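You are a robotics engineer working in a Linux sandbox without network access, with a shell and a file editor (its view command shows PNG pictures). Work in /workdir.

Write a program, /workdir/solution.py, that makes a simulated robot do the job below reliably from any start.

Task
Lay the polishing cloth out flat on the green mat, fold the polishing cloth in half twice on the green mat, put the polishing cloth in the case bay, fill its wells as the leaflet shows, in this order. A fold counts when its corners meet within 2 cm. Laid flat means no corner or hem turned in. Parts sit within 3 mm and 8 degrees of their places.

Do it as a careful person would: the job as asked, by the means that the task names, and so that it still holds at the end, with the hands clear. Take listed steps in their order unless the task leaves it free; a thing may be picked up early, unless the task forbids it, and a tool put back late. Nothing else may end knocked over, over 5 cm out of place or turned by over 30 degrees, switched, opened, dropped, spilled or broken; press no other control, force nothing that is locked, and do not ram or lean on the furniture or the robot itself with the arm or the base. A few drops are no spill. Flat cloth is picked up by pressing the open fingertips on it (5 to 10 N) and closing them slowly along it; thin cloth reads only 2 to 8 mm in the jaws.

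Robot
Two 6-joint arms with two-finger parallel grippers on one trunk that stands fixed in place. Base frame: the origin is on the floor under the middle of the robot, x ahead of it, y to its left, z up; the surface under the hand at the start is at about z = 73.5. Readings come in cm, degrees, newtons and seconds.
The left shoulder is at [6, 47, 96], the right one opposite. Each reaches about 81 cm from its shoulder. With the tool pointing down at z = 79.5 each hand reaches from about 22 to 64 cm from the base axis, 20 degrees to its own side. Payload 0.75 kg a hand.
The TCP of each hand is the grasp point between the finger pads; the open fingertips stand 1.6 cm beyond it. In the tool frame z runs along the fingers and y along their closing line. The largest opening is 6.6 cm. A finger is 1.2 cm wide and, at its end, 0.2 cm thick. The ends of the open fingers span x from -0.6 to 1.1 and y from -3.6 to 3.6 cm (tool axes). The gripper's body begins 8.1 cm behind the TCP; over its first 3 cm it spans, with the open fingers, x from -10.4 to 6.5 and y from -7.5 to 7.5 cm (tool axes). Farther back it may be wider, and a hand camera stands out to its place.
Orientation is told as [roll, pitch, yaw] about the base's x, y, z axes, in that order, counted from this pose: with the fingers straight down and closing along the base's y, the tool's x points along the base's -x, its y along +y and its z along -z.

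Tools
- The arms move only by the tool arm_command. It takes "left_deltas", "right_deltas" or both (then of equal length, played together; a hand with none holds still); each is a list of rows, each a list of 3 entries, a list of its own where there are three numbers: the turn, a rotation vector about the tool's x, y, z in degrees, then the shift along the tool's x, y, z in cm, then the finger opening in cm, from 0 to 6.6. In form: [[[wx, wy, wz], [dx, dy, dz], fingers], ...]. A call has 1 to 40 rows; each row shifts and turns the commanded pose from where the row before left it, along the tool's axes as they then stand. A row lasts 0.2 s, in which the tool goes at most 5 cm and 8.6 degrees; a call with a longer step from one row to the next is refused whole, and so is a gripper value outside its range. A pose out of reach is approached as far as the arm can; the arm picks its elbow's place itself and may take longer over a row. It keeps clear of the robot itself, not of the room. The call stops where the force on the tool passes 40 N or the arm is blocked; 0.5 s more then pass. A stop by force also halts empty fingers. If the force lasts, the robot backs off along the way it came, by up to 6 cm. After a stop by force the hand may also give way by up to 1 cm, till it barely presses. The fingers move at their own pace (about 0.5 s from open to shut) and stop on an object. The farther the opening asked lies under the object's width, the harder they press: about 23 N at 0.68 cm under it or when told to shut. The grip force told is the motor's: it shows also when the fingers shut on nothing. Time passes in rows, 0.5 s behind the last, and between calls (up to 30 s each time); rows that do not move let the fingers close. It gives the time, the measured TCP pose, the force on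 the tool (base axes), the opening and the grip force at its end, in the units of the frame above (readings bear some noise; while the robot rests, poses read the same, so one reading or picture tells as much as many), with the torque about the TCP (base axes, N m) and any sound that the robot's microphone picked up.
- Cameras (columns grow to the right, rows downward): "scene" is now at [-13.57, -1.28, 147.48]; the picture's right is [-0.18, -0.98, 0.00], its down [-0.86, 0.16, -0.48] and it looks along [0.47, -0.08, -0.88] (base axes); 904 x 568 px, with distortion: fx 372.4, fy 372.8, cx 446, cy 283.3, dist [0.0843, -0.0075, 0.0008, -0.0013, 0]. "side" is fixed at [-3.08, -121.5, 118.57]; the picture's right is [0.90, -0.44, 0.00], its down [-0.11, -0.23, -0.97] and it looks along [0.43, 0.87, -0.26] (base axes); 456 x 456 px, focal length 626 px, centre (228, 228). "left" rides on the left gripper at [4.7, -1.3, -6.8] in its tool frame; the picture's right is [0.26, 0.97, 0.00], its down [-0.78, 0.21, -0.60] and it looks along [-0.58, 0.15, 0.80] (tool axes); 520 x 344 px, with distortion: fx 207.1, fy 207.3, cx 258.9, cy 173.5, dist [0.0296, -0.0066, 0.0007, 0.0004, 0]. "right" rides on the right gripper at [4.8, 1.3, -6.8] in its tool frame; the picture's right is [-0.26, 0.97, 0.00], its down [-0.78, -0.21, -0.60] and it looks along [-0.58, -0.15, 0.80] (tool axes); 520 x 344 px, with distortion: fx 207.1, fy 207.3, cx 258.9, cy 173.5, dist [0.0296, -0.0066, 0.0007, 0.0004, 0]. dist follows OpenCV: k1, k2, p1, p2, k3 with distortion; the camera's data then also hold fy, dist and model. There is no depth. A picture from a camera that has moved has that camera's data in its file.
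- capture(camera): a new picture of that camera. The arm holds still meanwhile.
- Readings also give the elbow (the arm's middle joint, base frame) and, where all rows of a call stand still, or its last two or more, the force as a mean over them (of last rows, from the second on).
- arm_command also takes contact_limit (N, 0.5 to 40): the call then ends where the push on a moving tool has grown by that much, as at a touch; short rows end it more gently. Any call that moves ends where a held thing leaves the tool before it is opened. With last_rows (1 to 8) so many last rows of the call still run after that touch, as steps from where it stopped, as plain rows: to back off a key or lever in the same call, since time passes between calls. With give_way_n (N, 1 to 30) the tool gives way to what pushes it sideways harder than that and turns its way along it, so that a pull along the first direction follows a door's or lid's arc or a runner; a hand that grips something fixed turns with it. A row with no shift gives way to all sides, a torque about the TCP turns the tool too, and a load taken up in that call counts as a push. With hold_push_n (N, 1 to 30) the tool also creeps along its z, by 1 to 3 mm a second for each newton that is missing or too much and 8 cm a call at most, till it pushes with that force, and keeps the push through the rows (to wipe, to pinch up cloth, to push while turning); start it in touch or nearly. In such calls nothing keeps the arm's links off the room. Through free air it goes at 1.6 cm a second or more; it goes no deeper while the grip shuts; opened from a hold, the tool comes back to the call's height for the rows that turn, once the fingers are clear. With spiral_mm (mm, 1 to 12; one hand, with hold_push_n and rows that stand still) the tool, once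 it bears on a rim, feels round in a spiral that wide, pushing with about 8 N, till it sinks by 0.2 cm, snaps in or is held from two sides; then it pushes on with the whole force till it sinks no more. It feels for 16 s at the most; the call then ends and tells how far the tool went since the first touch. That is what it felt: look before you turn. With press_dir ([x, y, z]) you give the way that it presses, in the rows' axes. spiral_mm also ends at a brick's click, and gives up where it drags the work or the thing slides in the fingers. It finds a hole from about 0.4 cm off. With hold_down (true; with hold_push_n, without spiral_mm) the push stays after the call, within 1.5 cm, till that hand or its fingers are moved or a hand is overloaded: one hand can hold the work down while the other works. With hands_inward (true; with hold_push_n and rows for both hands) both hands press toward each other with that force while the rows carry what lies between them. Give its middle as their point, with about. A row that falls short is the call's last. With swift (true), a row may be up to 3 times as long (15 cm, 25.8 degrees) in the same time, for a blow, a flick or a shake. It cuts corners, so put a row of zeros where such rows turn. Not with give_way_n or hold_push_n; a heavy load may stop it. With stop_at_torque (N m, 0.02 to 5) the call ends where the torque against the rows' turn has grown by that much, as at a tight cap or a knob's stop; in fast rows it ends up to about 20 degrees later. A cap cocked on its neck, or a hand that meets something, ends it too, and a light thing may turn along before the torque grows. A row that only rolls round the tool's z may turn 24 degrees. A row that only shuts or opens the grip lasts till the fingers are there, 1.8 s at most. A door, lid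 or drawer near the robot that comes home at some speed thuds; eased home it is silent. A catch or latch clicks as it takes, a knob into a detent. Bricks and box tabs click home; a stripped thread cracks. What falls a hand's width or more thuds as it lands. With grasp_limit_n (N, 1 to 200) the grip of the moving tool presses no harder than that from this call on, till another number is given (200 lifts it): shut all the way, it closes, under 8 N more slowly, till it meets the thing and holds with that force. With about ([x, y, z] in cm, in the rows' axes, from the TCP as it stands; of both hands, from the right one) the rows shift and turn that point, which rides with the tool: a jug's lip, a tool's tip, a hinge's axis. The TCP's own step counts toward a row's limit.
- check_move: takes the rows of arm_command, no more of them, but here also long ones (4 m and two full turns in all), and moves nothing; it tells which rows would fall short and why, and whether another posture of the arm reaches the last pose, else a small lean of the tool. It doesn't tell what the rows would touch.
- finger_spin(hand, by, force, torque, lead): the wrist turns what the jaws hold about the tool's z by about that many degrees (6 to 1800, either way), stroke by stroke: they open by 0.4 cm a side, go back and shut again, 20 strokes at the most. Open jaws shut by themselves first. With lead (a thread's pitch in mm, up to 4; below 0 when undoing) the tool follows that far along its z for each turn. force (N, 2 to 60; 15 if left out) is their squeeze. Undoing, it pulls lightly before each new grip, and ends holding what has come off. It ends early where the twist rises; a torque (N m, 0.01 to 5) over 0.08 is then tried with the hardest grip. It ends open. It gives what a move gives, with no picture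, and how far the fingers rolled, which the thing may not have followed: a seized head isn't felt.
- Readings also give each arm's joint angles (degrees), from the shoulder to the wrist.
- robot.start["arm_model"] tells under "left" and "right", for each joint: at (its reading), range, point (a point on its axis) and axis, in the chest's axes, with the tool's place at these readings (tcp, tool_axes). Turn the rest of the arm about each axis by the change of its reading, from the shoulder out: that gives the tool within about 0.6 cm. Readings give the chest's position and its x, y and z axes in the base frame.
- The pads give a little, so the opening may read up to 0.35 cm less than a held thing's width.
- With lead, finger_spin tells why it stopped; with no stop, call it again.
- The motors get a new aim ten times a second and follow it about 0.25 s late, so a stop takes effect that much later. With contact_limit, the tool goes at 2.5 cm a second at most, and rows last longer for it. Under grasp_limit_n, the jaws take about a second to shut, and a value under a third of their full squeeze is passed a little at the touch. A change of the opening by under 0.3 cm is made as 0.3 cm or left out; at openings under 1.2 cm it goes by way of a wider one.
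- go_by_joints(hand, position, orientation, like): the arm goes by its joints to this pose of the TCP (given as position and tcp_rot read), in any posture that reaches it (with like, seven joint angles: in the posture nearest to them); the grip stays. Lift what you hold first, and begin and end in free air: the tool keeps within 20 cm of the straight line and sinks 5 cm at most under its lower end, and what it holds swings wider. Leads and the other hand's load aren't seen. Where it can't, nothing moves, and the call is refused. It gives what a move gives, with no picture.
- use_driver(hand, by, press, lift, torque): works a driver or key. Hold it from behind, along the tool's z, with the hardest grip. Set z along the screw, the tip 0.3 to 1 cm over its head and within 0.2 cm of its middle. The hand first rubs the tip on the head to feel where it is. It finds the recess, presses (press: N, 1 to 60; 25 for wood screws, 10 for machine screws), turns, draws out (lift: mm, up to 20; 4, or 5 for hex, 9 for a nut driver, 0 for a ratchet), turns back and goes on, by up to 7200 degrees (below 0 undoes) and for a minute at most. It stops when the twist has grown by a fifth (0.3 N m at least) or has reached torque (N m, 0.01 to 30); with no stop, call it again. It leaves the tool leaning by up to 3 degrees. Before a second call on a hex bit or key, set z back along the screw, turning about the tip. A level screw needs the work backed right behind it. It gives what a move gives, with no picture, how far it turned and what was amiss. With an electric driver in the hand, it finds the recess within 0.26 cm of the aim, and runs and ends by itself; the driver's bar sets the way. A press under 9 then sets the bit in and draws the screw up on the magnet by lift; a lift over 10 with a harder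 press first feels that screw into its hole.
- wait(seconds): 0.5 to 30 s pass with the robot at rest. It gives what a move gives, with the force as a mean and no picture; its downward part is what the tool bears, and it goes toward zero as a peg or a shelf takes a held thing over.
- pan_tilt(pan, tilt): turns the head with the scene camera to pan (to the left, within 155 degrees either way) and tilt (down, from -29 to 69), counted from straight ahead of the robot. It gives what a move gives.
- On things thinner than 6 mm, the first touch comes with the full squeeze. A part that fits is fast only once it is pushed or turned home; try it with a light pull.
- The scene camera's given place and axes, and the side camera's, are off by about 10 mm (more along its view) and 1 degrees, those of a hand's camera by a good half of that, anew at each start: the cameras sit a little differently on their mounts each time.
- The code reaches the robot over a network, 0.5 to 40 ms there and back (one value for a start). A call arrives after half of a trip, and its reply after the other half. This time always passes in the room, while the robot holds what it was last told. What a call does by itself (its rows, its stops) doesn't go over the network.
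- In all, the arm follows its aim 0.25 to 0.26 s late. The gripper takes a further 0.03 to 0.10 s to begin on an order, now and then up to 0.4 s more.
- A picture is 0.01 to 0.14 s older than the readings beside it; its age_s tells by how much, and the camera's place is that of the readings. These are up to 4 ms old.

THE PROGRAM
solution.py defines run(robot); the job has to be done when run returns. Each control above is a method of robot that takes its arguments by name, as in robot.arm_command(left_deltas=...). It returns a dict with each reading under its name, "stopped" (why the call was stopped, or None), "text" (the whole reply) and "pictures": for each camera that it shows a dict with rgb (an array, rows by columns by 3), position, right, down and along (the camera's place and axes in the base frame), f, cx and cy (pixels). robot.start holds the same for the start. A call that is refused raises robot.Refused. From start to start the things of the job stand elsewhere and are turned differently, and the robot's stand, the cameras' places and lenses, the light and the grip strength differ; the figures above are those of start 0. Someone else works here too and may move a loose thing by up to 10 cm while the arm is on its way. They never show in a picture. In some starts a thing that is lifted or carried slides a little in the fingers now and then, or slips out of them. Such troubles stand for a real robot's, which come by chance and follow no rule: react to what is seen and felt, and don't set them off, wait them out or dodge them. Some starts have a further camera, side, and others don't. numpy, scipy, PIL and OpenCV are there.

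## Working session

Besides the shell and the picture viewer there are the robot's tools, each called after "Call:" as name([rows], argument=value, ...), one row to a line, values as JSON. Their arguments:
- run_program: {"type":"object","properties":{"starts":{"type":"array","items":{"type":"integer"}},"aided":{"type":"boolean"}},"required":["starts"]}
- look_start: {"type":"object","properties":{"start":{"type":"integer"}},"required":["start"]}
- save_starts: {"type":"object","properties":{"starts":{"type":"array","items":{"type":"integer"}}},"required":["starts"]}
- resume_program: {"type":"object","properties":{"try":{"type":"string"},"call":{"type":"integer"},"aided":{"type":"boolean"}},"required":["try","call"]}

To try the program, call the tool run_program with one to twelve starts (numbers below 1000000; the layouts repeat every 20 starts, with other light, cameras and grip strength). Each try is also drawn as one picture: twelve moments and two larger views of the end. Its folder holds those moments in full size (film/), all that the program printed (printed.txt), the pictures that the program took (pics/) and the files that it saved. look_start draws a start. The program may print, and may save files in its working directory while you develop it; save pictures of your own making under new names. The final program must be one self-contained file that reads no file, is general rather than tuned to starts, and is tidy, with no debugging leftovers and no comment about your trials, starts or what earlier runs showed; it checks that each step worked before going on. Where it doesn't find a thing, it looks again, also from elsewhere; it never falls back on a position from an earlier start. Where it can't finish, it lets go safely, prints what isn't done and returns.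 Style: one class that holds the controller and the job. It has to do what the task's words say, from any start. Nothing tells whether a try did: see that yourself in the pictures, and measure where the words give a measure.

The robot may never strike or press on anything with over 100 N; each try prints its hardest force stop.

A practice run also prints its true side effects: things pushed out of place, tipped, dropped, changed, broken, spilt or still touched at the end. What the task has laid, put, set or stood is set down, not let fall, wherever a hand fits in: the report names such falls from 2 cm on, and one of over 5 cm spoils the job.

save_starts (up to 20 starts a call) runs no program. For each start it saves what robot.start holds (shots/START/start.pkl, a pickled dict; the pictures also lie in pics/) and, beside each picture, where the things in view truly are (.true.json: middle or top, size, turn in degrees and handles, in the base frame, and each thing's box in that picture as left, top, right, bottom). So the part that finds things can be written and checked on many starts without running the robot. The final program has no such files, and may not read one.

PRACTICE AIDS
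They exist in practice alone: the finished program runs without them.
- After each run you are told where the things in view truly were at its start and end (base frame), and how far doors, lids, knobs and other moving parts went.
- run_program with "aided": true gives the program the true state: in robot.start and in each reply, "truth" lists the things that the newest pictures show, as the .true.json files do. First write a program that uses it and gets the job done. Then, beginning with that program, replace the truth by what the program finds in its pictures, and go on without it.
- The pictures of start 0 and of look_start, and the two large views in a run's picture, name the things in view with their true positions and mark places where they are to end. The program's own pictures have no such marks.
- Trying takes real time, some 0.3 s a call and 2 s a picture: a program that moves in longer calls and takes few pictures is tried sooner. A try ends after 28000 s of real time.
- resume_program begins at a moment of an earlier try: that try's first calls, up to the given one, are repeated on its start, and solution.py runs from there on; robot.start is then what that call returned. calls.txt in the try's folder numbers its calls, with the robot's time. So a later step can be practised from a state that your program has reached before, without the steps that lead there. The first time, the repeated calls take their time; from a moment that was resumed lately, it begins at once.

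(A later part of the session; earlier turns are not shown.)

```bash
cd /workdir && cat src/40_cloth_hand.py && cat tmp/exp_h.py
```

```text
    # ----------------------------------------------------- handling the cloth

    def surface(self, point):
        if np.abs((point - self.bay()) @ self.case_axes)[:2].max() < 10:
            return FLOOR_Z
        return MAT_Z if np.abs((point - self.mat) @ self.mat_axes)[:2].max() < MAT / 2 else TABLE_Z

    def corner_options(self, hand, corner, inset, skew=0, tilts=(0,), margin=2.4):
        """The ways to pinch a corner with level fingertips, best across its middle line: a list of (cost, spot).

        Each of the tilts is a lean beyond what the reach needs.
        """
        point = corner["tip"] + toward(corner["yaw"]) * inset
        point = at_height(point, self.surface(point))
        x, y, _ = (corner["tip"] - self.mat) @ self.mat_axes
        if x < 0.7 - TABLE_EDGE or y > TABLE_END - 0.7:
            return []
        out, options = self.bearing(hand, point), []
        for change in range(-180, 180, 10):
            yaw = corner["yaw"] + skew + change
            if abs(wrap(yaw - out)) > 130:
                continue
            way = np.sign(np.cos(np.radians(yaw - out)))
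            leans = range(0, 39 if way > 0 else 31, 2)
            least = next((lean for lean in leans if self.reaches(hand, point - UP * 1.2, tool_axes(yaw, lean * way), margin)), 99)
            for lean in filter(leans.__contains__, np.add(tilts, least)):
                axes = tool_axes(yaw, lean * way)
                if min(self.clearance(point, axes, opening) for opening in (1, OPEN)) > 0.8:
                    options.append((lean / 2 + abs(wrap(change, 180)) + abs(wrap(yaw - out)) / 20, (point, axes)))
        return sorted(options, key=lambda option: option[0])

    def corner_spot(self, hand, corner, inset, skew=0):
        """The best of those ways as (point, axes), or None."""
        return next((spot for _, spot in self.corner_options(hand, corner, inset, skew)), None)

    def pressing_step(self, hand, point):
        """How far the command sinks for a few newtons more; the arm is softer farther out."""
        return np.clip(0.45 * (norm((point - self.shoulder[hand])[:2]) / 50) ** 2, 0.18, 0.45)

    def press(self, points, force, rise=9):
        """Sink the fingertips from just over {hand: point} till the force has risen and reads force, friction included."""
        free = {h: self.reading[h + "_ft_force"][2] for h in points}
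        steps = {h: self.pressing_step(h, points[h]) for h in points}
        sunk = dict.fromkeys(points, 0)
        while steps:
            before, way = {h: self.pose(h)[0] - points[h] for h in steps}, {}
            for h, off in before.items():
                step = steps[h] * (1.6 if off[2] > 0.9 and self.reading[h + "_ft_force"][2] - free[h] < 5 else 1)
                sunk[h] += step
                way[h] = (self.aim(h)[0] - UP * step - at_height(off, 0) * 0.6 * (off[2] > 0.6), self.aim(h)[1], None)
            self.play(self.route([way]))
            for h, off in before.items():
                read, height = self.reading[h + "_ft_force"][2], self.pose(h)[0][2] - points[h][2]
                stalled = off[2] - height < steps[h] / 2
                if read > max(force, free[h] + rise * (1 + 0.55 * (not stalled) + 0.8 * (height > 0.55))) or sunk[h] > 3.2:
                    del steps[h]

    def touch_down(self, spots, force=11):
        """Bring the fingertips down on {hand: (point, axes)} and press them on."""
        sinking, free = dict(spots), None
        for height in (3.2, 2.4, 1.8, 1.3):
            self.steer({h: (point + UP * height, axes) for h, (point, axes) in sinking.items()})
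            free = free or {h: self.reading[h + "_ft_force"][2] for h in spots}
            sinking = {h: spot for h, spot in sinking.items() if self.reading[h + "_ft_force"][2] - free[h] < 16}
            if not sinking:
                return
        self.press({h: point for h, (point, _) in sinking.items()}, force)

    def slide(self, goals):
        """Slide the pressing fingertips over the table to {hand: point}."""
        starts = {h: (self.pose(h)[0], *self.aim(h)) for h in goals}
        ways = {h: at_height(goals[h] - starts[h][0], 0) for h in goals}
        log = []
        for _ in range(30):
            rests = {h: at_height(goals[h] - self.pose(h)[0], 0) for h in goals}
            rests = {h: rest for h, rest in rests.items() if rest @ unit(ways[h]) > 0.15}
            log.append("/".join("%.1f,%.0f" % (norm(rest), self.reading[h + "_ft_force"][2]) for h, rest in rests.items()))
            if not rests:
                break
            most = max(map(norm, rests.values()))
            share, way = np.clip(0.7, 0.3 / most, 3 / most), {}
            for h, rest in rests.items():
                start, aimed, axes = starts[h]
                gone = at_height(self.pose(h)[0] - start, 0)
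                drift = gone - unit(ways[h]) * (gone @ unit(ways[h]))
                point = at_height(self.aim(h)[0] + rest * share - drift * 0.5, self.pose(h)[0][2] + aimed[2] - start[2])
                way[h] = (point, axes, None)
            if not self.play(self.route([way], 1)):
                break
        self.trace("slid " + " ".join(log), goals)

    def lift_off(self, *hands):
        """Take the sideways push off the pressing fingertips, then lift them."""
        ends = {h: (self.pose(h)[0], *self.aim(h)) for h in hands}
        self.play(self.route([{h: (at_height(end, aimed[2]), axes, None) for h, (end, aimed, axes) in ends.items()},
                              {h: (end + UP * 3.5, axes, None) for h, (end, _, axes) in ends.items()}], 0.9))

    def peek(self, tag):
        pass

    def holds_all(self):
        return all(map(self.holds, HANDS))

    def correct_touch(self, spots, tolerance):
        """Set pressing fingertips down anew where they have missed {hand: (point, axes)}."""
        for _ in range(2):
            misses = {h: at_height(spots[h][0] - self.pose(h)[0], 0) for h in spots}
            aims = {h: self.aim(h) for h in spots if norm(misses[h]) > tolerance}
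            self.trace("miss %s" % [m[:2].round(2) for m in misses.values()], [])
            if not aims:
                return
            self.play(self.route([{h: (point + misses[h] * share + UP * lift, axes, None) for h, (point, axes) in aims.items()}
                                  for share, lift in ((0, 2.6), (1, 2.6), (1, 0))], 0.7))

    def pinch(self, spots, force, tolerance=0.6):
        """Press the open fingers on {hand: (point, axes)}, shut them and lift a little; True if all hold."""
        self.touch_down(spots, force)
        self.correct_touch(spots, tolerance)
        light = {h: point for h, (point, _) in spots.items() if self.reading[h + "_ft_force"][2] < force - 1}
        self.press(light, force, 0)
        self.trace("down off %s" % [(self.pose(h)[0] - spots[h][0]).round(2) for h in spots], spots)
        self.peek("down")
        if any(norm(self.pose(h)[0] - spots[h][0]) > 3.5 for h in spots):
            self.lift_off(*spots)
            return False
        eased = {h: (self.aim(h)[0] + UP * 0.6 * self.pressing_step(h, spots[h][0]), self.aim(h)[1], 0) for h in spots}
        if not self.play(self.route([eased, eased])):
            self.press({h: point for h, (point, _) in spots.items()}, force)
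            self.grip({h: [0, 0] for h in spots})
        self.play(self.route([{h: (point + UP * 2.6, axes, 0) for h, (point, axes) in spots.items()}], 0.8))
        self.grip({h: [0] for h in spots})
        self.trace("pinch", spots)
        self.peek("up")
        return all(map(self.holds, spots))

    def corner_spots(self, corners, inset, skew=0):
        """Spots for pinching {hand: corner} with the grippers clear of each other, or None."""
        spots = {h: self.corner_spot(h, corner, inset, skew) for h, corner in corners.items()}
        if None in spots.values():
            return None
        return spots if self.hands_apart(*(spots.get(h, self.pose(h)) for h in HANDS)) > 2 else None

    def take_corners(self, told, inset=INSET):
        """Pinch {hand: corner} and lift them a little; False if one cannot be had.

        Close to its tip a pinch takes all layers of a corner, farther in only the top one. A hand's camera can
        mistake a raised fold for the corner, so every other try goes by the place told where the two differ much.
        """
        self.tried = self.tried[-6:] + [c["tip"] for c in told.values()]
        doubts, corners = {h: self.own_doubt(told[h]) for h in told}, told
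        for more, skew, wary in ((0, 0, False), (0.3, 0, True), (0.5, 40, False), (0.8, -40, True)):
            spots = self.corner_spots(corners, inset + more, skew)
            if spots is None:
                return False
            self.approach({h: (point + UP * 4.5, axes) for h, (point, axes) in spots.items()}, OPEN)
            corners = {h: self.corner_from_hand(h, told[h]) for h in corners}
            if None in corners.values():
                return False
            corners = {h: told[h] if wary and norm(c["tip"] - told[h]["tip"]) > 1.8 else c for h, c in corners.items()}
            spots = self.corner_spots(corners, inset + more, skew) or spots
            for h in spots:
                self.grip_turn[h] = yaw_of(spots[h][1]) - corners[h]["yaw"]
                self.grip_doubt[h] = min(self.own_doubt(corners[h]), doubts[h])
            self.approach({h: (point + UP * 4, axes) for h, (point, axes) in spots.items()}, 4.6 + 2 * more)
            if self.pinch(spots, 12.5):
                return True
            corners = {h: corners[h] for h in corners if not self.holds(h)}
        return False

    def held_station(self, hand, point, inward, least=0):
        """The station at which the held corner's middle line points inward, as far as the wrist turns."""
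        yaw, out = self.station(hand)[1], self.bearing(hand, point)
        return point, np.clip(yaw + wrap(inward + self.grip_turn[hand] - yaw), out - 140, out + 140), least

    def let_go(self, *hands, opening=5.5, away=0):
        """Open the fingers, shift them by away and lift them off the cloth."""
        self.let_go_at = [(self.pose(h)[0], self.grip_doubt[h]) for h in hands if self.holds(h)]
        self.grip({h: np.minimum([2, 4, 5.5, 5.5], opening) for h in hands})
        aims = {h: self.aim(h) for h in hands}
        self.play(self.route([{h: (point + away + UP * z, axes, None) for h, (point, axes) in aims.items()}
                              for z in (0, 5.5)], 1.7))

    def put_down(self):
        """Lower whatever the hands still hold of the cloth onto the mat, and let go."""
        holding = list(filter(self.holds, HANDS))
        if any(p[2] > MAT_Z + 6 or p[0] < self.mat[0] - TABLE_EDGE + 2 for p, _ in map(self.pose, holding)):
            holding = holding[:1]
            self.grip({OTHER[holding[0]]: [3, OPEN, OPEN]})
            self.park(OTHER[holding[0]])
            self.drag(holding[0], True)
        if holding:
            self.play(self.route([{h: (at_height(self.aim(h)[0], MAT_Z + 0.5), self.aim(h)[1], None) for h in holding}], 1.5))
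            self.let_go(*holding)

    def hand_gap(self):
        return norm(self.pose("left")[0] - self.pose("right")[0])

    def draw_taut(self, stations_at, span, most, lag):
        """Part the hands till the cloth between them holds them back by lag; gives the span that it allows."""
        while span < most and self.carry([stations_at(span)], 1) and span - self.hand_gap() < lag and self.holds_all():
            span += 0.7 if span - self.hand_gap() > lag - 0.7 or 26 < span < 33 else 1.3
        return self.hand_gap() - 0.3

    def trace(self, tag, hands):
        pass
exec(open('/workdir/tmp/exp_d.py').read().split('class Y')[0])
VAR={}
class Z(X):
    LIMIT=215
    def pairs(s):
        c=truth(s); return None if c is None else (c-s.mat)[s.order]
    def trace(s,tag,hands):
        if tag=='pinch' and getattr(s,'inF2',0): print('R p',*['%.2f'%s.reading[h+'_opening'] for h in hands])
        super().trace(tag,hands)
    def holds_both(s,hand):
        s.far=hand; s.grip({hand:[0]}); op=s.reading[hand+'_opening']; s.shot(hand,'%d pinch %.2f'%(START,op),half=80)
        s.move(hand,s.aim(hand)[0]+UP*1.5+vec(0,1,0),step=1,rest=1); c=s.pairs(); p=s.pose(hand)[0]-s.mat
        ok=c is None or "mock" in os.getcwd() or (c[:2,2].min()>p[2]-1.6 and norm(c[:2]-p).max()<2.6)
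        print('R both',ok,'%.2f'%op); print('held',None if c is None else (c[:2]-p).round(1).tolist()); return ok
    def peek(s,tag):
        if tag in('hung','over','laid','free'):
            s.shot(s.far,'%d %s %.2f'%(START,tag,s.reading[s.far+'_opening']),half=80 if tag!='over' else 170); c=s.pairs()
            print('TRUE',tag,None if c is None else c.round(2).tolist(),(s.pose(s.far)[0]-s.mat).round(2))
            if tag in('hung','laid'): s.snap(tag)
    def do_cloth(s):
        s.INSET,s.TWIST=VAR.get(START,(0.9,0))
        sight=s.lay_flat(0); s.LIMIT=1e9; s.fold_heading=-90; sight=s.attempt(s.fold_once,sight); s.inF2=1
        c=s.corners(); o=np.argsort(c[:,1]); s.order=np.r_[o[:2][np.argsort(c[o[:2],2])],o[2:][np.argsort(c[o[2:],2])]]; print('TRUE strip',(c-s.mat)[s.order].round(2).tolist())
        print('R var',s.INSET,s.TWIST)
        if 415<sight['area']<465: sight=s.attempt(s.fold_again,sight); print('TRUE end',(s.corners()-s.mat)[s.order].round(2).tolist())
        s.inF2=0
        if 200<sight['area']<260: sight=s.attempt(s.stow_cloth,sight,2.0); print('TRUE bay',(s.corners()-s.mat)[s.order].round(2).tolist()); s.is_in_bay(sight) and s.corners_meet()
        return False
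def run(robot):
    s=Dev(robot); s.__class__=Z
    try: s.work()
    except Timeout: print('R timeout')
    except Exception: print(traceback.format_exc())
    finally: s.held=None; s.look_away()
for i,k in enumerate([720,722,724,726,727,730,731,733,736,737,738,739]): VAR[k]=((0.6,0.9,1.2,0.9)[i%4],(0,60,-60)[i%3])
```

```bash
cd /workdir && for s in 733 738 722 737; do echo == $s; grep -E "^TRUE|^held|^tail|laid off|^R (far|tail|both|var)" runs/112_start$s/printed.txt | cut -c1-260; done; cat sq.py; ls runs/112_start733 | head -80
```

```text
== 733
== 738
== 722
== 737
# python3 sq.py cols half RUN:snap ... : enlarged top views round the cloth
import sys,glob,pickle
from dev import *
cols,half=int(sys.argv[1]),float(sys.argv[2]); ims=[]; N=1560//cols//2*2
for a in sys.argv[3:]:
    r,ks=a.split(':'); d=glob.glob(f'runs/{r}*')[0]
    for k in ks.split(','):
        tag,cam,mat,ax,c,t=pickle.load(open(f'{d}/snap_{int(k):02d}.pkl','rb')); cam['rgb']=cam['rgb'].astype(np.float32)
        j=Job.__new__(Job); j.mat,j.mat_axes=mat,ax; o=j.cloth_outline(cam); o=o[0] if o and np.ptp(o[0],axis=0)[:2].min()>12 and c[0,1]>mat[1]-21 else (mat+vec(5,-32.5,0))[None]; m=(o.max(0)+o.min(0))/2
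        res=2*half/N; X=np.stack(np.meshgrid(m[0]+half-np.arange(N)*res,m[1]+half-np.arange(N)*res,[73.9],indexing='ij'),-1)[:,:,0]
        px=j.project(cam,X).astype(np.float32); im=cv2.remap(cam['rgb'],px[...,0],px[...,1],cv2.INTER_CUBIC)
        im=np.clip(im*1.25,0,255).astype(np.uint8)[...,::-1].copy()
        for i,p in enumerate(c):
            q=j.on_plane(cam,j.project(cam,p[None]),73.9)[0]; q=(int((m[1]+half-q[1])/res),int((m[0]+half-q[0])/res)); cv2.circle(im,q,2,(255,0,0),-1); cv2.putText(im,str(i),q,0,.5,(255,255,255))
        cv2.putText(im,'%s #%s %.1f'%(d.split('start')[1],k,norm(c[:,None]-c[None]).max()),(3,14),0,.5,(0,255,255)); ims.append(im)
ims+=[ims[0]*0]*(-len(ims)%cols); cv2.imwrite('tmp/m.png',np.vstack([np.hstack(ims[i:i+cols]) for i in range(0,len(ims),cols)]))
calls.txt
cu_00.png
cu_01.png
cu_02.png
cu_03.png
cu_04.png
film
film.png
log.txt
pics
printed.txt
snap_00.pkl
snap_01.pkl
snap_02.pkl
snap_03.pkl
snap_04.pkl
snap_05.pkl
snap_06.pkl
snap_07.pkl
snap_08.pkl
snap_09.pkl
snap_10.pkl
solution.py
state_00.pkl
state_01.pkl
state_02.pkl
state_03.pkl
state_04.pkl
state_05.pkl
state_06.pkl
state_07.pkl
state_08.pkl
state_09.pkl
state_10.pkl
top_00.png
top_01.png
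top_02.png
top_03.png
top_04.png
top_05.png
top_06.png
top_07.png
top_08.png
top_09.png
top_10.png
```

```bash
cd /workdir && cat src/00_head.py src/10_arms.py
```

```text
"""Lay out and fold a polishing cloth, put it in its case and fill the case's wells.

Lengths are in cm and angles in degrees, in the robot's base frame. A pose is
(point, axes) of the middle between the fingertips, where it truly is.
"""
import re
from itertools import permutations, product, takewhile

import cv2
import numpy as np
from scipy.optimize import least_squares
from scipy.spatial.transform import Rotation

HANDS = ("left", "right")
SIDE = {"left": 1, "right": -1}
OTHER = {"left": "right", "right": "left"}
UP = np.array([0.0, 0.0, 1.0])
TOOL_DOWN = np.diag([-1.0, 1.0, -1.0])
TIP = np.array([0.4, 0.0, 1.6])     # the fingertips, from the TCP in tool axes
UPPER_ARM, FOREARM, HAND = 30.6, 30.0, 20.0
TRUNK_X = 23.5                      # near the table the hands keep this far ahead of the robot's middle
OPEN = 6.6
BODY = np.array([                   # boxes round the gripper, in tool axes from the fingertips
    [[-3.4, -7.5, -10.1], [2.6, 7.5, -6.6]],
    [[-10.8, -2.5, -14.6], [2.6, 2.5, -9.7]],
    [[2.6, -3.5, -11.0], [6.3, 3.5, -7.9]],
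    [[-4.5, -4.5, -23.0], [4.5, 4.5, -10.0]]])
BODY_CORNERS = np.array([[box[i, 0], box[j, 1], box[k, 2]] for box in BODY for i, j, k in np.ndindex(2, 2, 2)])

TABLE_Z = 73.5
MAT_Z = 73.7
TRAVEL_Z = 88.0                     # fingertips at this height clear all that stands on the table
TABLE_EDGE, TABLE_END = 24.0, 38.0  # from the mat's middle toward the robot, and to the left
MAT = 37.0                          # side of the green mat
CLOTH = 30.0                        # side of the cloth
INSET, TIP_INSET = 1.1, 0.65        # how far from its tip a corner is pinched: to drag, and to hang a hem flat
ROUNDS = 12                         # how often the cloth is laid out and folded at the most
LAYINGS = 30                        # how often it is taken up in one round to get it flat
ROLL = 33                           # how far the hands tip over as they lay the second fold down
CASE_Z = 75.7                       # top of the case's block of wells
FLOOR_Z = 73.9                      # floor of the wells and the bay
WELL_DEPTH = 1.68                   # below the chamfer
BAY = np.array([0.0, 5.0, 0.0])     # the bay's middle, in the case's axes

# The parts in the leaflet's order. well: x, y and radius in the case's axes; grip: the fingertips' height
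# over the foot; bands: (bottom, top, radius, colour) from the foot up; rings: (height, radius, half the arc)
# of the edges that the camera of the holding hand sees.
PARTS = {
    "dust blower": {
        "well": (7.2, -12.1, 1.27), "grip": 3.5,
        "bands": ((0, 3.4, 1.2, "red"), (3.4, 5.7, 1.8, "red"), (5.7, 8.8, 0.3, None))},
    "lens spray": {
        "well": (7.2, -7.1, 1.47), "grip": 3.6,
        "bands": ((0, 2.8, 1.4, None), (2.8, 6.4, 1.4, "cool"), (6.4, 8.8, 0.9, "blue")),
        "rings": ((0, 1.4, 70), (2.37, 1.41, 70), (5.0, 1.41, 60), (6.26, 0.94, 80), (8.8, 0.8, 180))},
    "dusting brush": {
        "well": (1.82, -12.1, 1.02), "grip": 2.8,
        "bands": ((0, 4.0, 0.95, "dark"), (4.0, 5.3, 0.8, None), (5.3, 7.2, 0.95, "brown")),
        "rings": ((0, 0.95, 70), (4.1, 0.8, 70), (5.3, 0.74, 70), (7.2, 0.68, 180))},
    "swab tube": {
        "well": (1.82, -7.1, 1.17), "grip": 4.2,
        "bands": ((0, 2.2, 1.1, None), (2.2, 4.9, 1.1, "dark"), (4.9, 6.5, 1.1, None), (6.5, 7.6, 1.15, "yellow")),
        "rings": ((0, 1.1, 70), (2.53, 1.11, 70), (5.1, 1.11, 60), (6.35, 1.16, 60), (7.55, 1.17, 180))},
    "grease pot": {
        "well": (-2.58, -9.6, 1.88), "grip": 2.1,
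        "bands": ((0, 2.6, 1.78, None), (2.6, 3.6, 1.85, "slate")),
        "rings": ((0, 1.8, 60), (2.6, 1.86, 60), (3.6, 1.85, 180))},
    "green filter": {
        "well": (-7.2, -12.1, 1.69), "grip": 1.9,
        "bands": ((0, 3.2, 1.6, "green"),), "rings": ((0, 1.6, 60), (3.2, 1.6, 180))},
    "red filter": {
        "well": (-7.2, -7.1, 1.69), "grip": 1.9,
        "bands": ((0, 3.2, 1.6, "red"),), "rings": ((0, 1.6, 60), (3.2, 1.6, 180))}}

BLOWER = (  # the outlines of the held dust blower's stem, bulb and nozzle, as (height, radius)
    ((0, 1.21), (0.05, 1.26), (2.5, 1.26)),
    ((2.5, 1.36), (3.2, 1.76), (4.2, 1.94), (5.2, 1.78), (5.7, 1.48), (6.2, 1.13), (7, 0.35)),
    ((7, 0.32), (8.68, 0.32), (8.8, 0.2)))
BULB, SQUEEZE = 4.4, 0.835          # the height of the bulb's middle, and how much narrower the pads make it

STEPS = ["lay the cloth flat", "fold it twice", "put it in the bay"] + ["seat the " + name for name in PARTS]


def vec(*values):
    return np.array(values, float)


def norm(v):
    return np.linalg.norm(v, axis=-1)


def unit(v):
    return v / np.maximum(norm(v), 1e-9)[..., None]


def turn(rotvec):
    return Rotation.from_rotvec(rotvec, degrees=True).as_matrix()


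def rotvec(matrix):
    return Rotation.from_matrix(matrix).as_rotvec(degrees=True)


def heading(v):
    return np.degrees(np.arctan2(v[1], v[0]))


def toward(angle):
    return vec(np.cos(np.radians(angle)), np.sin(np.radians(angle)), 0)


def wrap(angle, period=360.0):
    return (angle + period / 2) % period - period / 2


def above(value, limit, width):
    """A soft test: 0 well under the limit, 1 well over it."""
    return np.clip((value - limit) / width + 0.5, 0, 1)


def at_height(point, z):
    return vec(point[0], point[1], z)


def grid(half_x, half_y, step):
    """Level offsets round the origin."""
    x, y = np.meshgrid(*(np.arange(-half, half + step / 2, step) for half in (half_x, half_y)))
    return np.stack([x.ravel(), y.ravel(), np.zeros(x.size)], -1)


def yaw_of(axes):
    """The yaw of a tool once it is stood upright the shortest way."""
    upright = turn(unit(np.cross(axes[:, 2], -UP)) * lean_of(axes)) @ axes
    return heading(-upright[:, 0])


def lean_of(axes):
    return np.degrees(np.arccos(np.clip(-axes[2, 2], -1, 1)))


def tool_axes(yaw, lean=0.0):
    """Fingers down, leaning forward along yaw, closing level and across it."""
    return turn(UP * yaw) @ turn(vec(0, -lean, 0)) @ TOOL_DOWN


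class Job:
    """The controller and the job."""

    def __init__(self, robot):
        self.robot = robot
        self.reading = robot.start
        self.shoulder = {h: np.add(robot.start["arm_model"][h]["point"][1], robot.start["chest position"])
                         for h in HANDS}
        self.command = {h: self.read_tcp(h) for h in HANDS}
        self.opening = {h: OPEN for h in HANDS}
        self.arm_errors = {h: [] for h in HANDS}
        self.told_mount, self.mount = {}, {}
        for h in HANDS:
            camera = self.camera_of(robot.start["pictures"][h])
            point, axes = self.command[h]
            self.told_mount[h] = (axes.T @ (camera["at"] - point) - TIP, axes.T @ camera["axes"])
            self.mount[h] = self.told_mount[h]
        self.gains = {name: np.ones(3) for name in HANDS + ("scene",)}
        self.head_error, self.gaze, self.glancing = np.zeros(6), None, False
        self.mat, self.mat_axes = None, np.eye(3)
        self.grip_turn = {h: 0 for h in HANDS}
        self.grip_doubt = {h: np.inf for h in HANDS}
        self.let_go_at, self.tried = [], []
        self.line, self.fold_heading, self.lenience = None, 0, 0
        self.held, self.lean = None, 0
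        self.case, self.case_axes = None, np.eye(3)
        self.places = {}
        self.seated = []
        self.done = []

    # ------------------------------------------------------------------ arms

    def read_tcp(self, hand):
        angles = self.reading[hand + "_tcp_rot"]
        axes = Rotation.from_euler("xyz", angles, degrees=True).as_matrix() @ TOOL_DOWN
        return np.array(self.reading[hand + "_position"], float), axes

    def arm_plane(self, hand, point, axes):
        """The turn into the arm's upright plane, and a key for how near two postures are."""
        wrist = point - HAND * axes[:, 2]
        return turn(UP * heading(wrist - self.shoulder[hand])), np.r_[point, wrist]

    def arm_error(self, hand, point, axes):
        """Shift and turn from a read pose to the true one, smoothed over all sightings but the last."""
        if not self.arm_errors[hand]:
            return np.zeros(3), np.eye(3)
        plane, key = self.arm_plane(hand, point, axes)
        keys, errors = (np.array(column) for column in zip(*self.arm_errors[hand][-40:]))

        def likeness(a):
            return 4 + np.exp(-(norm(a - keys) / 45) ** 2) + 0.05 * np.exp(-(norm(a - keys) / 20) ** 2)

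        noise = np.diag([0.1] * (len(keys) - 1) + [0.001])
        error = likeness(key) @ np.linalg.solve(likeness(keys[:, None]) + noise, errors)
        return plane @ error[:3], turn(plane @ error[3:])

    def note_arm_error(self, hand, read, true):
        plane, key = self.arm_plane(hand, *read)
        error = np.r_[plane.T @ (true[0] - read[0]), plane.T @ rotvec(true[1] @ read[1].T)]
        self.arm_errors[hand].append((key, error))

    def true_pose(self, hand, point, axes):
        shift, rotation = self.arm_error(hand, point, axes)
        return point + shift, rotation @ axes

    def tcp_for(self, hand, point, axes):
        read = point, axes
        for _ in range(3):
            shift, rotation = self.arm_error(hand, *read)
            read = point - shift, rotation.T @ axes
        return read[0] - read[1] @ TIP, read[1]

    def pose(self, hand):
        """Where the fingertips are."""
        point, axes = self.read_tcp(hand)
        return self.true_pose(hand, point + axes @ TIP, axes)

    def aim(self, hand):
        """Where the fingertips are told to be."""
        point, axes = self.command[hand]
        return self.true_pose(hand, point + axes @ TIP, axes)

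    def reaches(self, hand, point, axes, margin=2.4):
        """Whether the arm gets there, margin within its limits and with the gripper's body over the table."""
        if max(point[2], MAT_Z) + (BODY_CORNERS @ axes[2]).min() < MAT_Z + 0.3:
            return False
        shift, rotation = self.arm_error(hand, point, axes)
        point, axes = point - shift, rotation.T @ axes
        wrist = point - axes @ TIP - HAND * axes[:, 2] - self.shoulder[hand]
        span, out = norm(wrist), norm(wrist[:2])
        if not 16 < span < UPPER_ARM + FOREARM - margin or (point[0] < TRUNK_X and point[2] < TABLE_Z + 9):
            return False
        rise = np.arctan2(out, wrist[2]) - np.arccos((UPPER_ARM ** 2 + span ** 2 - FOREARM ** 2)
                                                     / (2 * UPPER_ARM * span))
        elbow = UPPER_ARM * (toward(heading(wrist)) * np.sin(rise) + UP * np.cos(rise))
        forearm = unit(wrist - elbow)
        bent_down = np.cross(forearm, axes[:, 2]) @ toward(heading(wrist) + 90)
        return np.degrees(rise) < 81.3 - margin and bent_down > 0.3 and forearm @ axes[:, 2] > -0.5

    @staticmethod
    def gripper_boxes(opening):
        fingers = np.array([[[-half, opening / 2, top], [half, opening / 2 + thick, top + 1.65]]
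                            for half, thick, top in ((1.1, 0.9, -1.65), (1.6, 1.6, -3.3), (2.1, 2.3, -4.95), (2.6, 3, -6.6))])
        return np.concatenate([BODY, fingers])

    def off_gripper(self, points, pose, opening):
        """How far each of the points is from a gripper in this pose."""
        boxes, local = self.gripper_boxes(opening), (points - pose[0]) @ pose[1]
        local[:, 1] = np.abs(local[:, 1])
        return norm(np.maximum(np.maximum(boxes[:, :1] - local, local - boxes[:, 1:]), 0)).min(0)

    def clearance(self, point, axes, opening=OPEN, ignore=()):
        """How far the gripper stays from the parts and, unless it works on one of them (ignore), the case."""
        balls = [np.r_[foot + axis * z, radius] for name, (foot, axis) in self.places.items() if name not in ignore
                 for low, high, radius, _ in PARTS[name]["bands"] for z in np.linspace(low + radius / 3, high - radius / 3, 3)]
        if self.case is not None and not ignore:
            rim = [(x, y) for x in np.arange(-9, 9.1, 1.2) for y in (-13, -10.5, -8, -5.6, 14)]
            rim += [(x, y) for x in (-9.8, 9.8) for y in np.arange(-5, 13, 1.2)]
            balls += [np.r_[self.in_case(x, y, CASE_Z - 0.8), 1] for x, y in rim]
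        if not balls:
            return np.inf
        balls = np.array(balls)
        return (self.off_gripper(balls[:, :3], (point, axes), opening) - balls[:, 3]).min()

    def hands_apart(self, left, right):
        """How far the two grippers stay from each other in these poses."""
        shares = np.stack(np.meshgrid(*[np.linspace(0, 1, 5)] * 3), -1).reshape(-1, 1, 3)
        points = (BODY[:, 0] + shares * (BODY[:, 1] - BODY[:, 0])).reshape(-1, 3)
        return min(self.off_gripper(a[0] + points @ a[1].T, b, 4).min() for a, b in ((left, right), (right, left)))

    def bearing(self, hand, point):
        return heading(point - self.shoulder[hand])

    def leaning(self, hand, point, yaw=None, wish=0):
        """Tool axes with this yaw that lean away from the shoulder as near to the wish as the reach allows; or None.

        High over the table they lean a little more, since a stretched arm reads its friction as a great force.
        """
        out = self.bearing(hand, point)

        def axes(lean):
            return turn(toward(out - 90) * lean) @ tool_axes(out if yaw is None else yaw)

        for lean in np.r_[np.arange(wish, 85, 2), np.arange(wish - 2, -1, -2)]:
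            if self.reaches(hand, point, axes(lean)):
                for _ in range(int(np.clip(point[2] - MAT_Z - 4, 0, 5))):
                    lean += 2 * (not self.reaches(hand, point, axes(lean), 5) and self.reaches(hand, point, axes(lean + 2)))
                return axes(lean)
        return None

    @staticmethod
    def rows_between(start, end, step):
        """Rows that lead the hands together from start to end; each is {hand: (TCP point, axes, opening)}."""
        turns = {h: rotvec(start[h][1].T @ end[h][1]) for h in end}
        count = max(max(norm(end[h][0] - start[h][0]) / step, norm(turns[h]) / 8.3) for h in end)
        count = max(1, int(np.ceil(count)))
        return [{h: (start[h][0] + (end[h][0] - start[h][0]) * f, start[h][1] @ turn(turns[h] * f), end[h][2]) for h in end}
                for f in np.arange(1, count + 1) / count]

    def present_row(self, hands):
        return {h: self.command[h] + (self.opening[h],) for h in hands}

    def route(self, ways, step=4.0):
        """Rows through the waypoints; each is {hand: (point, axes, opening)}, with None for no change."""
        rows = [self.present_row([h for way in ways for h in way])]
        for way in ways:
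            goal = dict(rows[-1])
            for h, (point, axes, opening) in way.items():
                pose = goal[h][:2] if point is None else self.tcp_for(h, point, axes)
                goal[h] = pose + (goal[h][2] if opening is None else opening,)
            rows += self.rows_between(rows[-1], goal, step)
        return rows[1:]

    def holds(self, hand):
        return self.opening[hand] == 0 and self.reading[hand + "_opening"] > 0.015

    def play(self, rows, **options):
        """Send the rows; False if the robot stopped on the way.

        It also stops for its own friction, and where fingertips leave cloth that they only pressed on;
        then the rows are taken up again.
        """
        holding, false_stops = list(filter(self.holds, HANDS)), 0
        while rows:
            passed = [self.present_row(rows[0])] + rows[:40]
            deltas = {h + "_deltas": [[rotvec(a[h][1].T @ b[h][1]).tolist(), (a[h][1].T @ (b[h][0] - a[h][0])).tolist(),
                                       float(b[h][2])] for a, b in zip(passed, passed[1:])] for h in rows[0]}
            lags = {h: self.command[h][0] - self.read_tcp(h)[0] for h in rows[0]}
            self.reading = self.robot.arm_command(**deltas, **options)
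            stop = self.reading["stopped"] or "".join(line for line in self.reading["text"].splitlines() if "short by" in line)
            found = re.search(r"row (\d+)", stop)
            last = min(int(found.group(1)) if found else 40, len(passed) - 1)
            for h, (point, axes, self.opening[h]) in passed[last].items():
                self.command[h] = (point, axes)
            if "now the measured one" in stop:
                self.command = {h: self.read_tcp(h) for h in HANDS}
            elif stop:
                for h in lags:
                    self.place_command(h, [row[h] for row in passed[:last + 1]], h + " hand out of reach" in stop, lags[h])
            rows = rows[last:]
            if stop:
                false_stops += 1
                harmless = "left the tool" in stop or ("passed its limit" in stop and self.way_is_free(passed[last]))
                if not harmless or false_stops > 6 or not all(map(self.holds, holding)):
                    return False
                rows = self.rows_between(self.present_row(lags), passed[last], 1.2) + rows
        return True

    def way_is_free(self, row):
        """Whether the hands touch nothing, with this row leading through the air or up from the table."""
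        poses = {h: self.pose(h) for h in HANDS}
        rises = {h: row[h][0][2] - self.read_tcp(h)[0][2] for h in row}
        return (not self.held and self.hands_apart(*poses.values()) > 1
                and all((rise > 0.5 or poses[h][0][2] + min(rise, 0) > MAT_Z + 4)
                        and self.clearance(*poses[h], self.opening[h]) > 0.5 for h, rise in rises.items()))

    def place_command(self, hand, passed, short, lag):
        """After a stop the command lies on the rows' line, as far as the tool got, unless the arm fell short."""
        point, axes = self.read_tcp(hand)
        best = np.inf
        for a, b in zip(passed, passed[1:]):
            for f in np.linspace(0, 1, 11):
                pose = (a[0] + (b[0] - a[0]) * f, a[1] @ turn(rotvec(a[1].T @ b[1]) * f))
                miss = norm(pose[0] - point) + 0.05 * norm(rotvec(pose[1].T @ axes))
                if miss < best:
                    best, self.command[hand] = miss, pose
        if best > 2.5 or short:
            self.command[hand] = (point + lag, axes)

    def move(self, hand, point, axes=None, opening=None, step=4.0, rest=0, **options):
        axes = self.aim(hand)[1] if axes is None else axes
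        ways = [{hand: (point, axes, opening)}] + [{hand: (None, None, None)}] * rest
        return self.play(self.route(ways, step), **options)

    def steer(self, goals, **options):
        """One step to {hand: (point, axes)} that also makes up for how far the hand trails."""
        way = {}
        for h, (point, axes) in goals.items():
            (at, turned), (aim, aimed) = self.pose(h), self.aim(h)
            lag, twist = aim - at, rotvec(aimed @ turned.T)
            way[h] = (point + lag / max(1, norm(lag) / 2.5), turn(twist / max(1, norm(twist) / 7)) @ axes, None)
        return self.play(self.route([way], 1.5), **options)

    def station(self, hand, point=None, axes=None):
        """A pose, by default the present aim, as (point, yaw, least lean) with the yaw as the wrist counts it."""
        if point is None:
            point, axes = self.aim(hand)
        out = self.bearing(hand, point)
        return point, out + wrap(yaw_of(axes) - out), lean_of(axes)

    def ways_along(self, stations, step=4.6):
        """Waypoints through a list of {hand: station} that lean as the reach needs; None if out of reach."""
        ways = []
        for start, end in zip(stations, stations[1:]):
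            count = int(max(max(norm(end[h][0] - start[h][0]) / step, abs(end[h][1] - start[h][1]) / 24) for h in end)) + 1
            for f in np.arange(1, count + 1) / count:
                ways.append({})
                for h in end:
                    point, yaw, least = (u + (v - u) * f for u, v in zip(start[h], end[h]))
                    ways[-1][h] = (point, self.leaning(h, point, yaw, least), None)
                    if ways[-1][h][1] is None:
                        return None
        return ways

    def room_along(self, stations):
        """The least clearance on the way through these stations; far below zero if they are out of reach."""
        ways = self.ways_along(stations[:1] + stations)
        return -99 if ways is None else min(self.clearance(*way[h][:2], 3) for way in ways for h in way)

    def carry(self, stations, step=2.5, **options):
        """Take the hands together from where they are through a list of {hand: station}."""
        ways = self.ways_along([{h: self.station(h) for h in stations[0]}] + stations, step)
        return ways is not None and self.play(self.route(ways, 4.95), **options)

    def approach(self, poses, opening):
        """Go over everything on the table to {hand: (point, axes)}."""
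        start = {h: self.station(h) for h in poses}
        end = {h: self.station(h, *poses[h]) for h in poses}
        stations = [start]
        if any(norm((end[h][0] - start[h][0])[:2]) > 6 or abs(end[h][1] - start[h][1]) > 30 for h in poses):
            stations += [{h: (at_height(p, max(p[2], TRAVEL_Z)), yaw, lean) for h, (p, yaw, lean) in place.items()}
                         for place in (start, end)]
        ways = (self.ways_along(stations) or []) + [{h: poses[h] + (None,) for h in poses}]
        ways = [{h: way[h][:2] + (opening,) for h in way} for way in ways]
        return self.play(self.route(ways + [{h: (None, None, None) for h in poses}], 4.8))

    def grip(self, openings, **options):
        """Work the fingers through {hand: openings} with the arms still."""
        count = max(len(o) for o in openings.values())
        return self.play([{h: self.command[h] + (o[min(i, len(o) - 1)],) for h, o in openings.items()}
                          for i in range(count)], **options)

    def parking(self, hand):
        return self.shoulder[hand] + vec(18, 0, 8), tool_axes(-10 * SIDE[hand])

    def park(self, *hands):
        """Raise the hands, then draw them back beside the shoulders."""
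        hands, opening = hands or HANDS, None if self.held else OPEN
        if "left" in hands and self.hands_apart(*map(self.pose, HANDS)) < 5:
            self.move("left", self.aim("left")[0] + vec(0, 12, 3))
        if not self.approach({h: self.parking(h) for h in hands}, opening):
            for h in 2 * hands:
                point = self.pose(h)[0]
                self.move(h, point + UP * 2 - toward(self.bearing(h, point)) * 6 * (point[2] > TABLE_Z + 1.5))
                self.approach({h: self.parking(h)}, opening)
        for h in hands:
            if norm(self.pose(h)[0] - self.aim(h)[0]) > 2:
                self.command[h] = self.read_tcp(h)
                self.approach({h: self.parking(h)}, opening)
```

```bash
cd /workdir && for s in 733 738 722 737; do echo == $s; grep -aE "TRUE|held|tail|laid off|R (far|tail|both|var)" runs/112_start$s/log.txt | cut -c1-260; done; python3 sq.py 4 22 112_start733:6,7,8,9 112_start738:4,5,6,7
```

```text
== 733
TRUE strip [[-3.0, -12.0, 0.1], [-3.0, -11.8, 0.8], [-3.7, 17.2, 0.1], [-3.7, 17.8, 0.2]]
R var 0.9 60
[170] R far l ['-61/12', '35/32'] t=217.0
R both True 0.15
held [[0.2, 0.4, 0.3], [0.2, 0.4, 0.2]]
[191] R tail 7 twists 30 -90 effort 47 t=238.0
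[193] tail scene left [-3.88  8.45  0.1 ] 0.5 a89 b0.3 t=240.9
[193] tail scene right [-18.7    7.78   0.1 ] 0.7 a91 b0.4 t=240.9
TRUE hung [[-4.0, -11.7, 17.5], [-3.9, -11.7, 17.4], [-4.1, 8.1, 0.1], [-4.3, 8.3, 0.2]] [ -3.97 -12.01  17.22]
[198] tail scene left [-3.91  6.88  0.1 ] 0.5 a88 b0.4 t=242.0
[198] tail scene right [-18.75   5.45   0.1 ] 0.8 a89 b0.5 t=242.0
[201] tail left left [-4.19  6.78  0.1 ] 0.1 a91 b0.1 t=247.6
TRUE over [[-5.0, 1.1, 3.5], [-5.0, 1.1, 3.4], [-4.2, 6.5, 0.1], [-4.4, 6.7, 0.2]] [-5.38  1.34  3.1 ]
[207] laid off [array([-0.18, -0.19,  0.89]), array([0.93, 0.1 , 1.38])] t=251.4 | l at [-5.   5.9  1. ] lag [1.5 1.2 1. ] yaw -31 lean 0 F [5.2, -8.4, -4.0] op 0.15 gf 33.1 | r at [-17.    4.8   1.5] lag [-3.2  0.6 -1.3] yaw -55 lean 32 F [-1.6, -16.0, 8.4] o
TRUE laid [[-4.7, 5.6, 1.4], [-4.7, 5.7, 1.3], [-4.2, 6.5, 0.1], [-4.4, 6.7, 0.2]] [-5.01  5.95  0.99]
TRUE free [[-7.1, 8.9, 0.6], [-6.0, 10.1, 1.5], [-4.2, 6.5, 0.1], [-4.5, 6.8, 0.3]] [-4.23  7.27  6.19]
TRUE end [[-7.1, 8.9, 0.6], [-6.0, 10.1, 1.5], [-4.2, 6.5, 0.1], [-4.5, 6.8, 0.3]]
TRUE bay [[-6.3, 10.1, 1.3], [-5.6, 10.9, 0.2], [-4.2, 6.5, 0.1], [-4.7, 7.6, 0.1]]
== 738
TRUE strip [[-3.5, -11.3, 0.1], [-3.2, -11.8, 0.7], [-3.5, 17.7, 0.1], [-3.5, 18.0, 0.3]]
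R var 1.2 60
[123] R far r ['-45/0', '-25/36'] t=158.6
R both True 0.15
held [[0.4, -0.3, 0.1], [0.6, -0.5, 0.4]]
[144] R tail -3 twists 0 -90 effort inf t=179.5
[146] tail scene left [-17.08  -3.9    0.1 ] 0.3 a99 b0.4 t=183.9
[146] tail scene right [-2.45 -4.14  0.1 ] 0.3 a90 b0.5 t=183.9
TRUE hung [[-4.0, -22.0, 18.1], [-3.8, -22.1, 18.5], [-3.0, -4.1, 0.1], [-2.8, -5.2, 0.4]] [ -4.23 -21.74  18.11]
[152] tail right right [-2.45 -4.14  0.1 ] 0.0 a90 b0.5 t=189.6
TRUE over [[-3.9, -10.0, 4.0], [-3.8, -10.2, 4.3], [-3.0, -4.1, 0.1], [-2.8, -5.2, 0.4]] [-4.31 -9.73  3.96]
[158] laid off [array([-0.65,  0.63,  0.72]), array([1.43, 0.6 , 1.4 ])] t=193.3 | l at [-14.9  -4.1   1.5] lag [-3.8 -1.4 -0.9] yaw -114 lean 28 F [6.0, 4.7, 1.8] op 0.22 gf 33.3 | r at [-3.9 -4.4  0.8] lag [ 2.8 -1.9  0.4] yaw -45 lean 6 F [-6.6, 1.7, 2.6] o
TRUE laid [[-3.6, -4.6, 0.9], [-3.5, -4.8, 1.2], [-3.0, -4.1, 0.1], [-2.8, -4.8, 0.4]] [-3.95 -4.36  0.82]
TRUE free [[-5.5, -2.2, 2.7], [-6.2, 3.3, 0.6], [-3.0, -4.1, 0.1], [-2.9, -4.7, 0.5]] [-1.46 -7.03  4.83]
TRUE end [[-5.5, -2.2, 2.7], [-6.2, 3.3, 0.6], [-3.0, -4.1, 0.1], [-2.9, -4.7, 0.5]]
TRUE bay [[-6.1, 0.6, 0.5], [-6.1, 3.0, 0.5], [-3.0, -4.3, 0.1], [-3.0, -5.3, 0.4]]
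== 722
TRUE strip [[0.4, -11.0, 0.1], [0.6, -11.4, 0.7], [-0.3, 18.0, 0.1], [-0.4, 18.3, 0.6]]
R var 0.9 60
[124] R far l ['-45/8', '-174/24'] t=157.0
R both True 0.16
held [[-0.4, 0.3, -0.1], [-0.7, 0.6, 0.2]]
R both True 0.16
held [[-0.4, 0.2, -0.1], [-0.7, 0.5, 0.2]]
R both True 0.16
held [[-0.4, 0.3, -0.1], [-0.7, 0.5, 0.2]]
[193] R tail -1 twists 60 0 effort 12 t=213.9
[195] tail scene left [ 1.04 -1.    0.  ] 0.0 a0 b0.0 t=217.8
[195] tail scene right [-12.97  -1.     0.  ] 0.0 a0 b0.0 t=217.8
TRUE hung [[-0.1, -19.7, 17.0], [-0.4, -19.3, 17.0], [-3.8, -2.4, 0.1], [-4.1, -2.4, 0.6]] [  0.23 -19.68  17.5 ]
[201] tail left left [ 0.35 -4.21  0.1 ] 0.6 a94 b0.1 t=221.6
TRUE over [[-0.1, -6.4, 2.9], [-0.5, -6.5, 3.3], [-3.8, -2.4, 0.1], [-4.1, -2.4, 0.6]] [ 0.24 -6.77  2.87]
[207] laid off [array([-0.27,  0.14,  0.58]), array([0.09, 0.1 , 0.97])] t=225.1 | l at [-0.6 -4.7  0.7] lag [ 0.6 -0.1  2.7] yaw 15 lean 1 F [-2.6, 1.5, -3.6] op 0.14 gf 33.4 | r at [-12.1  -1.7   1. ] lag [-0.1  0.  -0.2] yaw -174 lean 24 F [-5.9, -15.1, 3.6
TRUE laid [[-0.9, -4.4, 0.7], [-1.2, -4.5, 1.1], [-3.8, -2.4, 0.1], [-4.1, -2.3, 0.3]] [-0.55 -4.7   0.68]
TRUE free [[0.3, -3.7, 1.3], [0.3, -2.0, 0.5], [-3.8, -2.4, 0.1], [-4.2, -2.3, 0.2]] [-0.47 -4.57  5.8 ]
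TRUE end [[0.3, -3.7, 1.3], [0.3, -2.0, 0.5], [-3.8, -2.4, 0.1], [-4.2, -2.3, 0.2]]
== 737
TRUE strip [[-1.0, -12.1, 0.1], [-0.9, -11.7, 0.3], [-1.5, 17.7, 0.4], [-1.4, 17.9, 0.8]]
R var 0.9 0
[157] R far r ['-44/0', '-162/24'] t=200.3
R both True 0.22
held [[0.3, -0.4, 0.0], [0.0, -0.1, 1.3]]
R both True 0.22
held [[0.3, -0.5, 0.1], [0.0, -0.1, 1.3]]
R both True 0.22
held [[0.3, -0.5, 0.1], [-0.0, -0.1, 1.3]]
R both True 0.22
held [[0.3, -0.4, -0.0], [0.0, -0.1, 1.3]]
[258] R tail -3 twists -60 -90 effort inf t=279.9
[260] tail scene left [-15.99  -4.66   0.1 ] 1.0 a85 b0.4 t=284.6
[260] tail scene right [-0.64 -5.39  0.1 ] 0.5 a87 b0.3 t=284.6
TRUE hung [[-1.3, -22.3, 17.3], [-1.6, -22.0, 18.5], [-1.3, -5.4, 0.4], [-1.4, -5.6, 0.8]] [ -1.56 -21.79  17.26]
[266] tail right right [-0.64 -5.39  0.1 ] 0.0 a87 b0.3 t=290.2
TRUE over [[-2.5, -11.1, 3.1], [-2.4, -10.9, 4.3], [-1.3, -5.4, 0.4], [-1.4, -5.5, 0.8]] [ -2.43 -10.67   3.07]
TRUE end [[-0.8, -7.9, 2.6], [-2.2, -3.2, 0.3], [-1.3, -5.4, 0.2], [-1.3, -5.6, 0.6]]
TRUE bay [[-0.8, -7.9, 2.6], [-2.2, -3.2, 0.3], [-1.3, -5.4, 0.2], [-1.3, -5.6, 0.6]]
```

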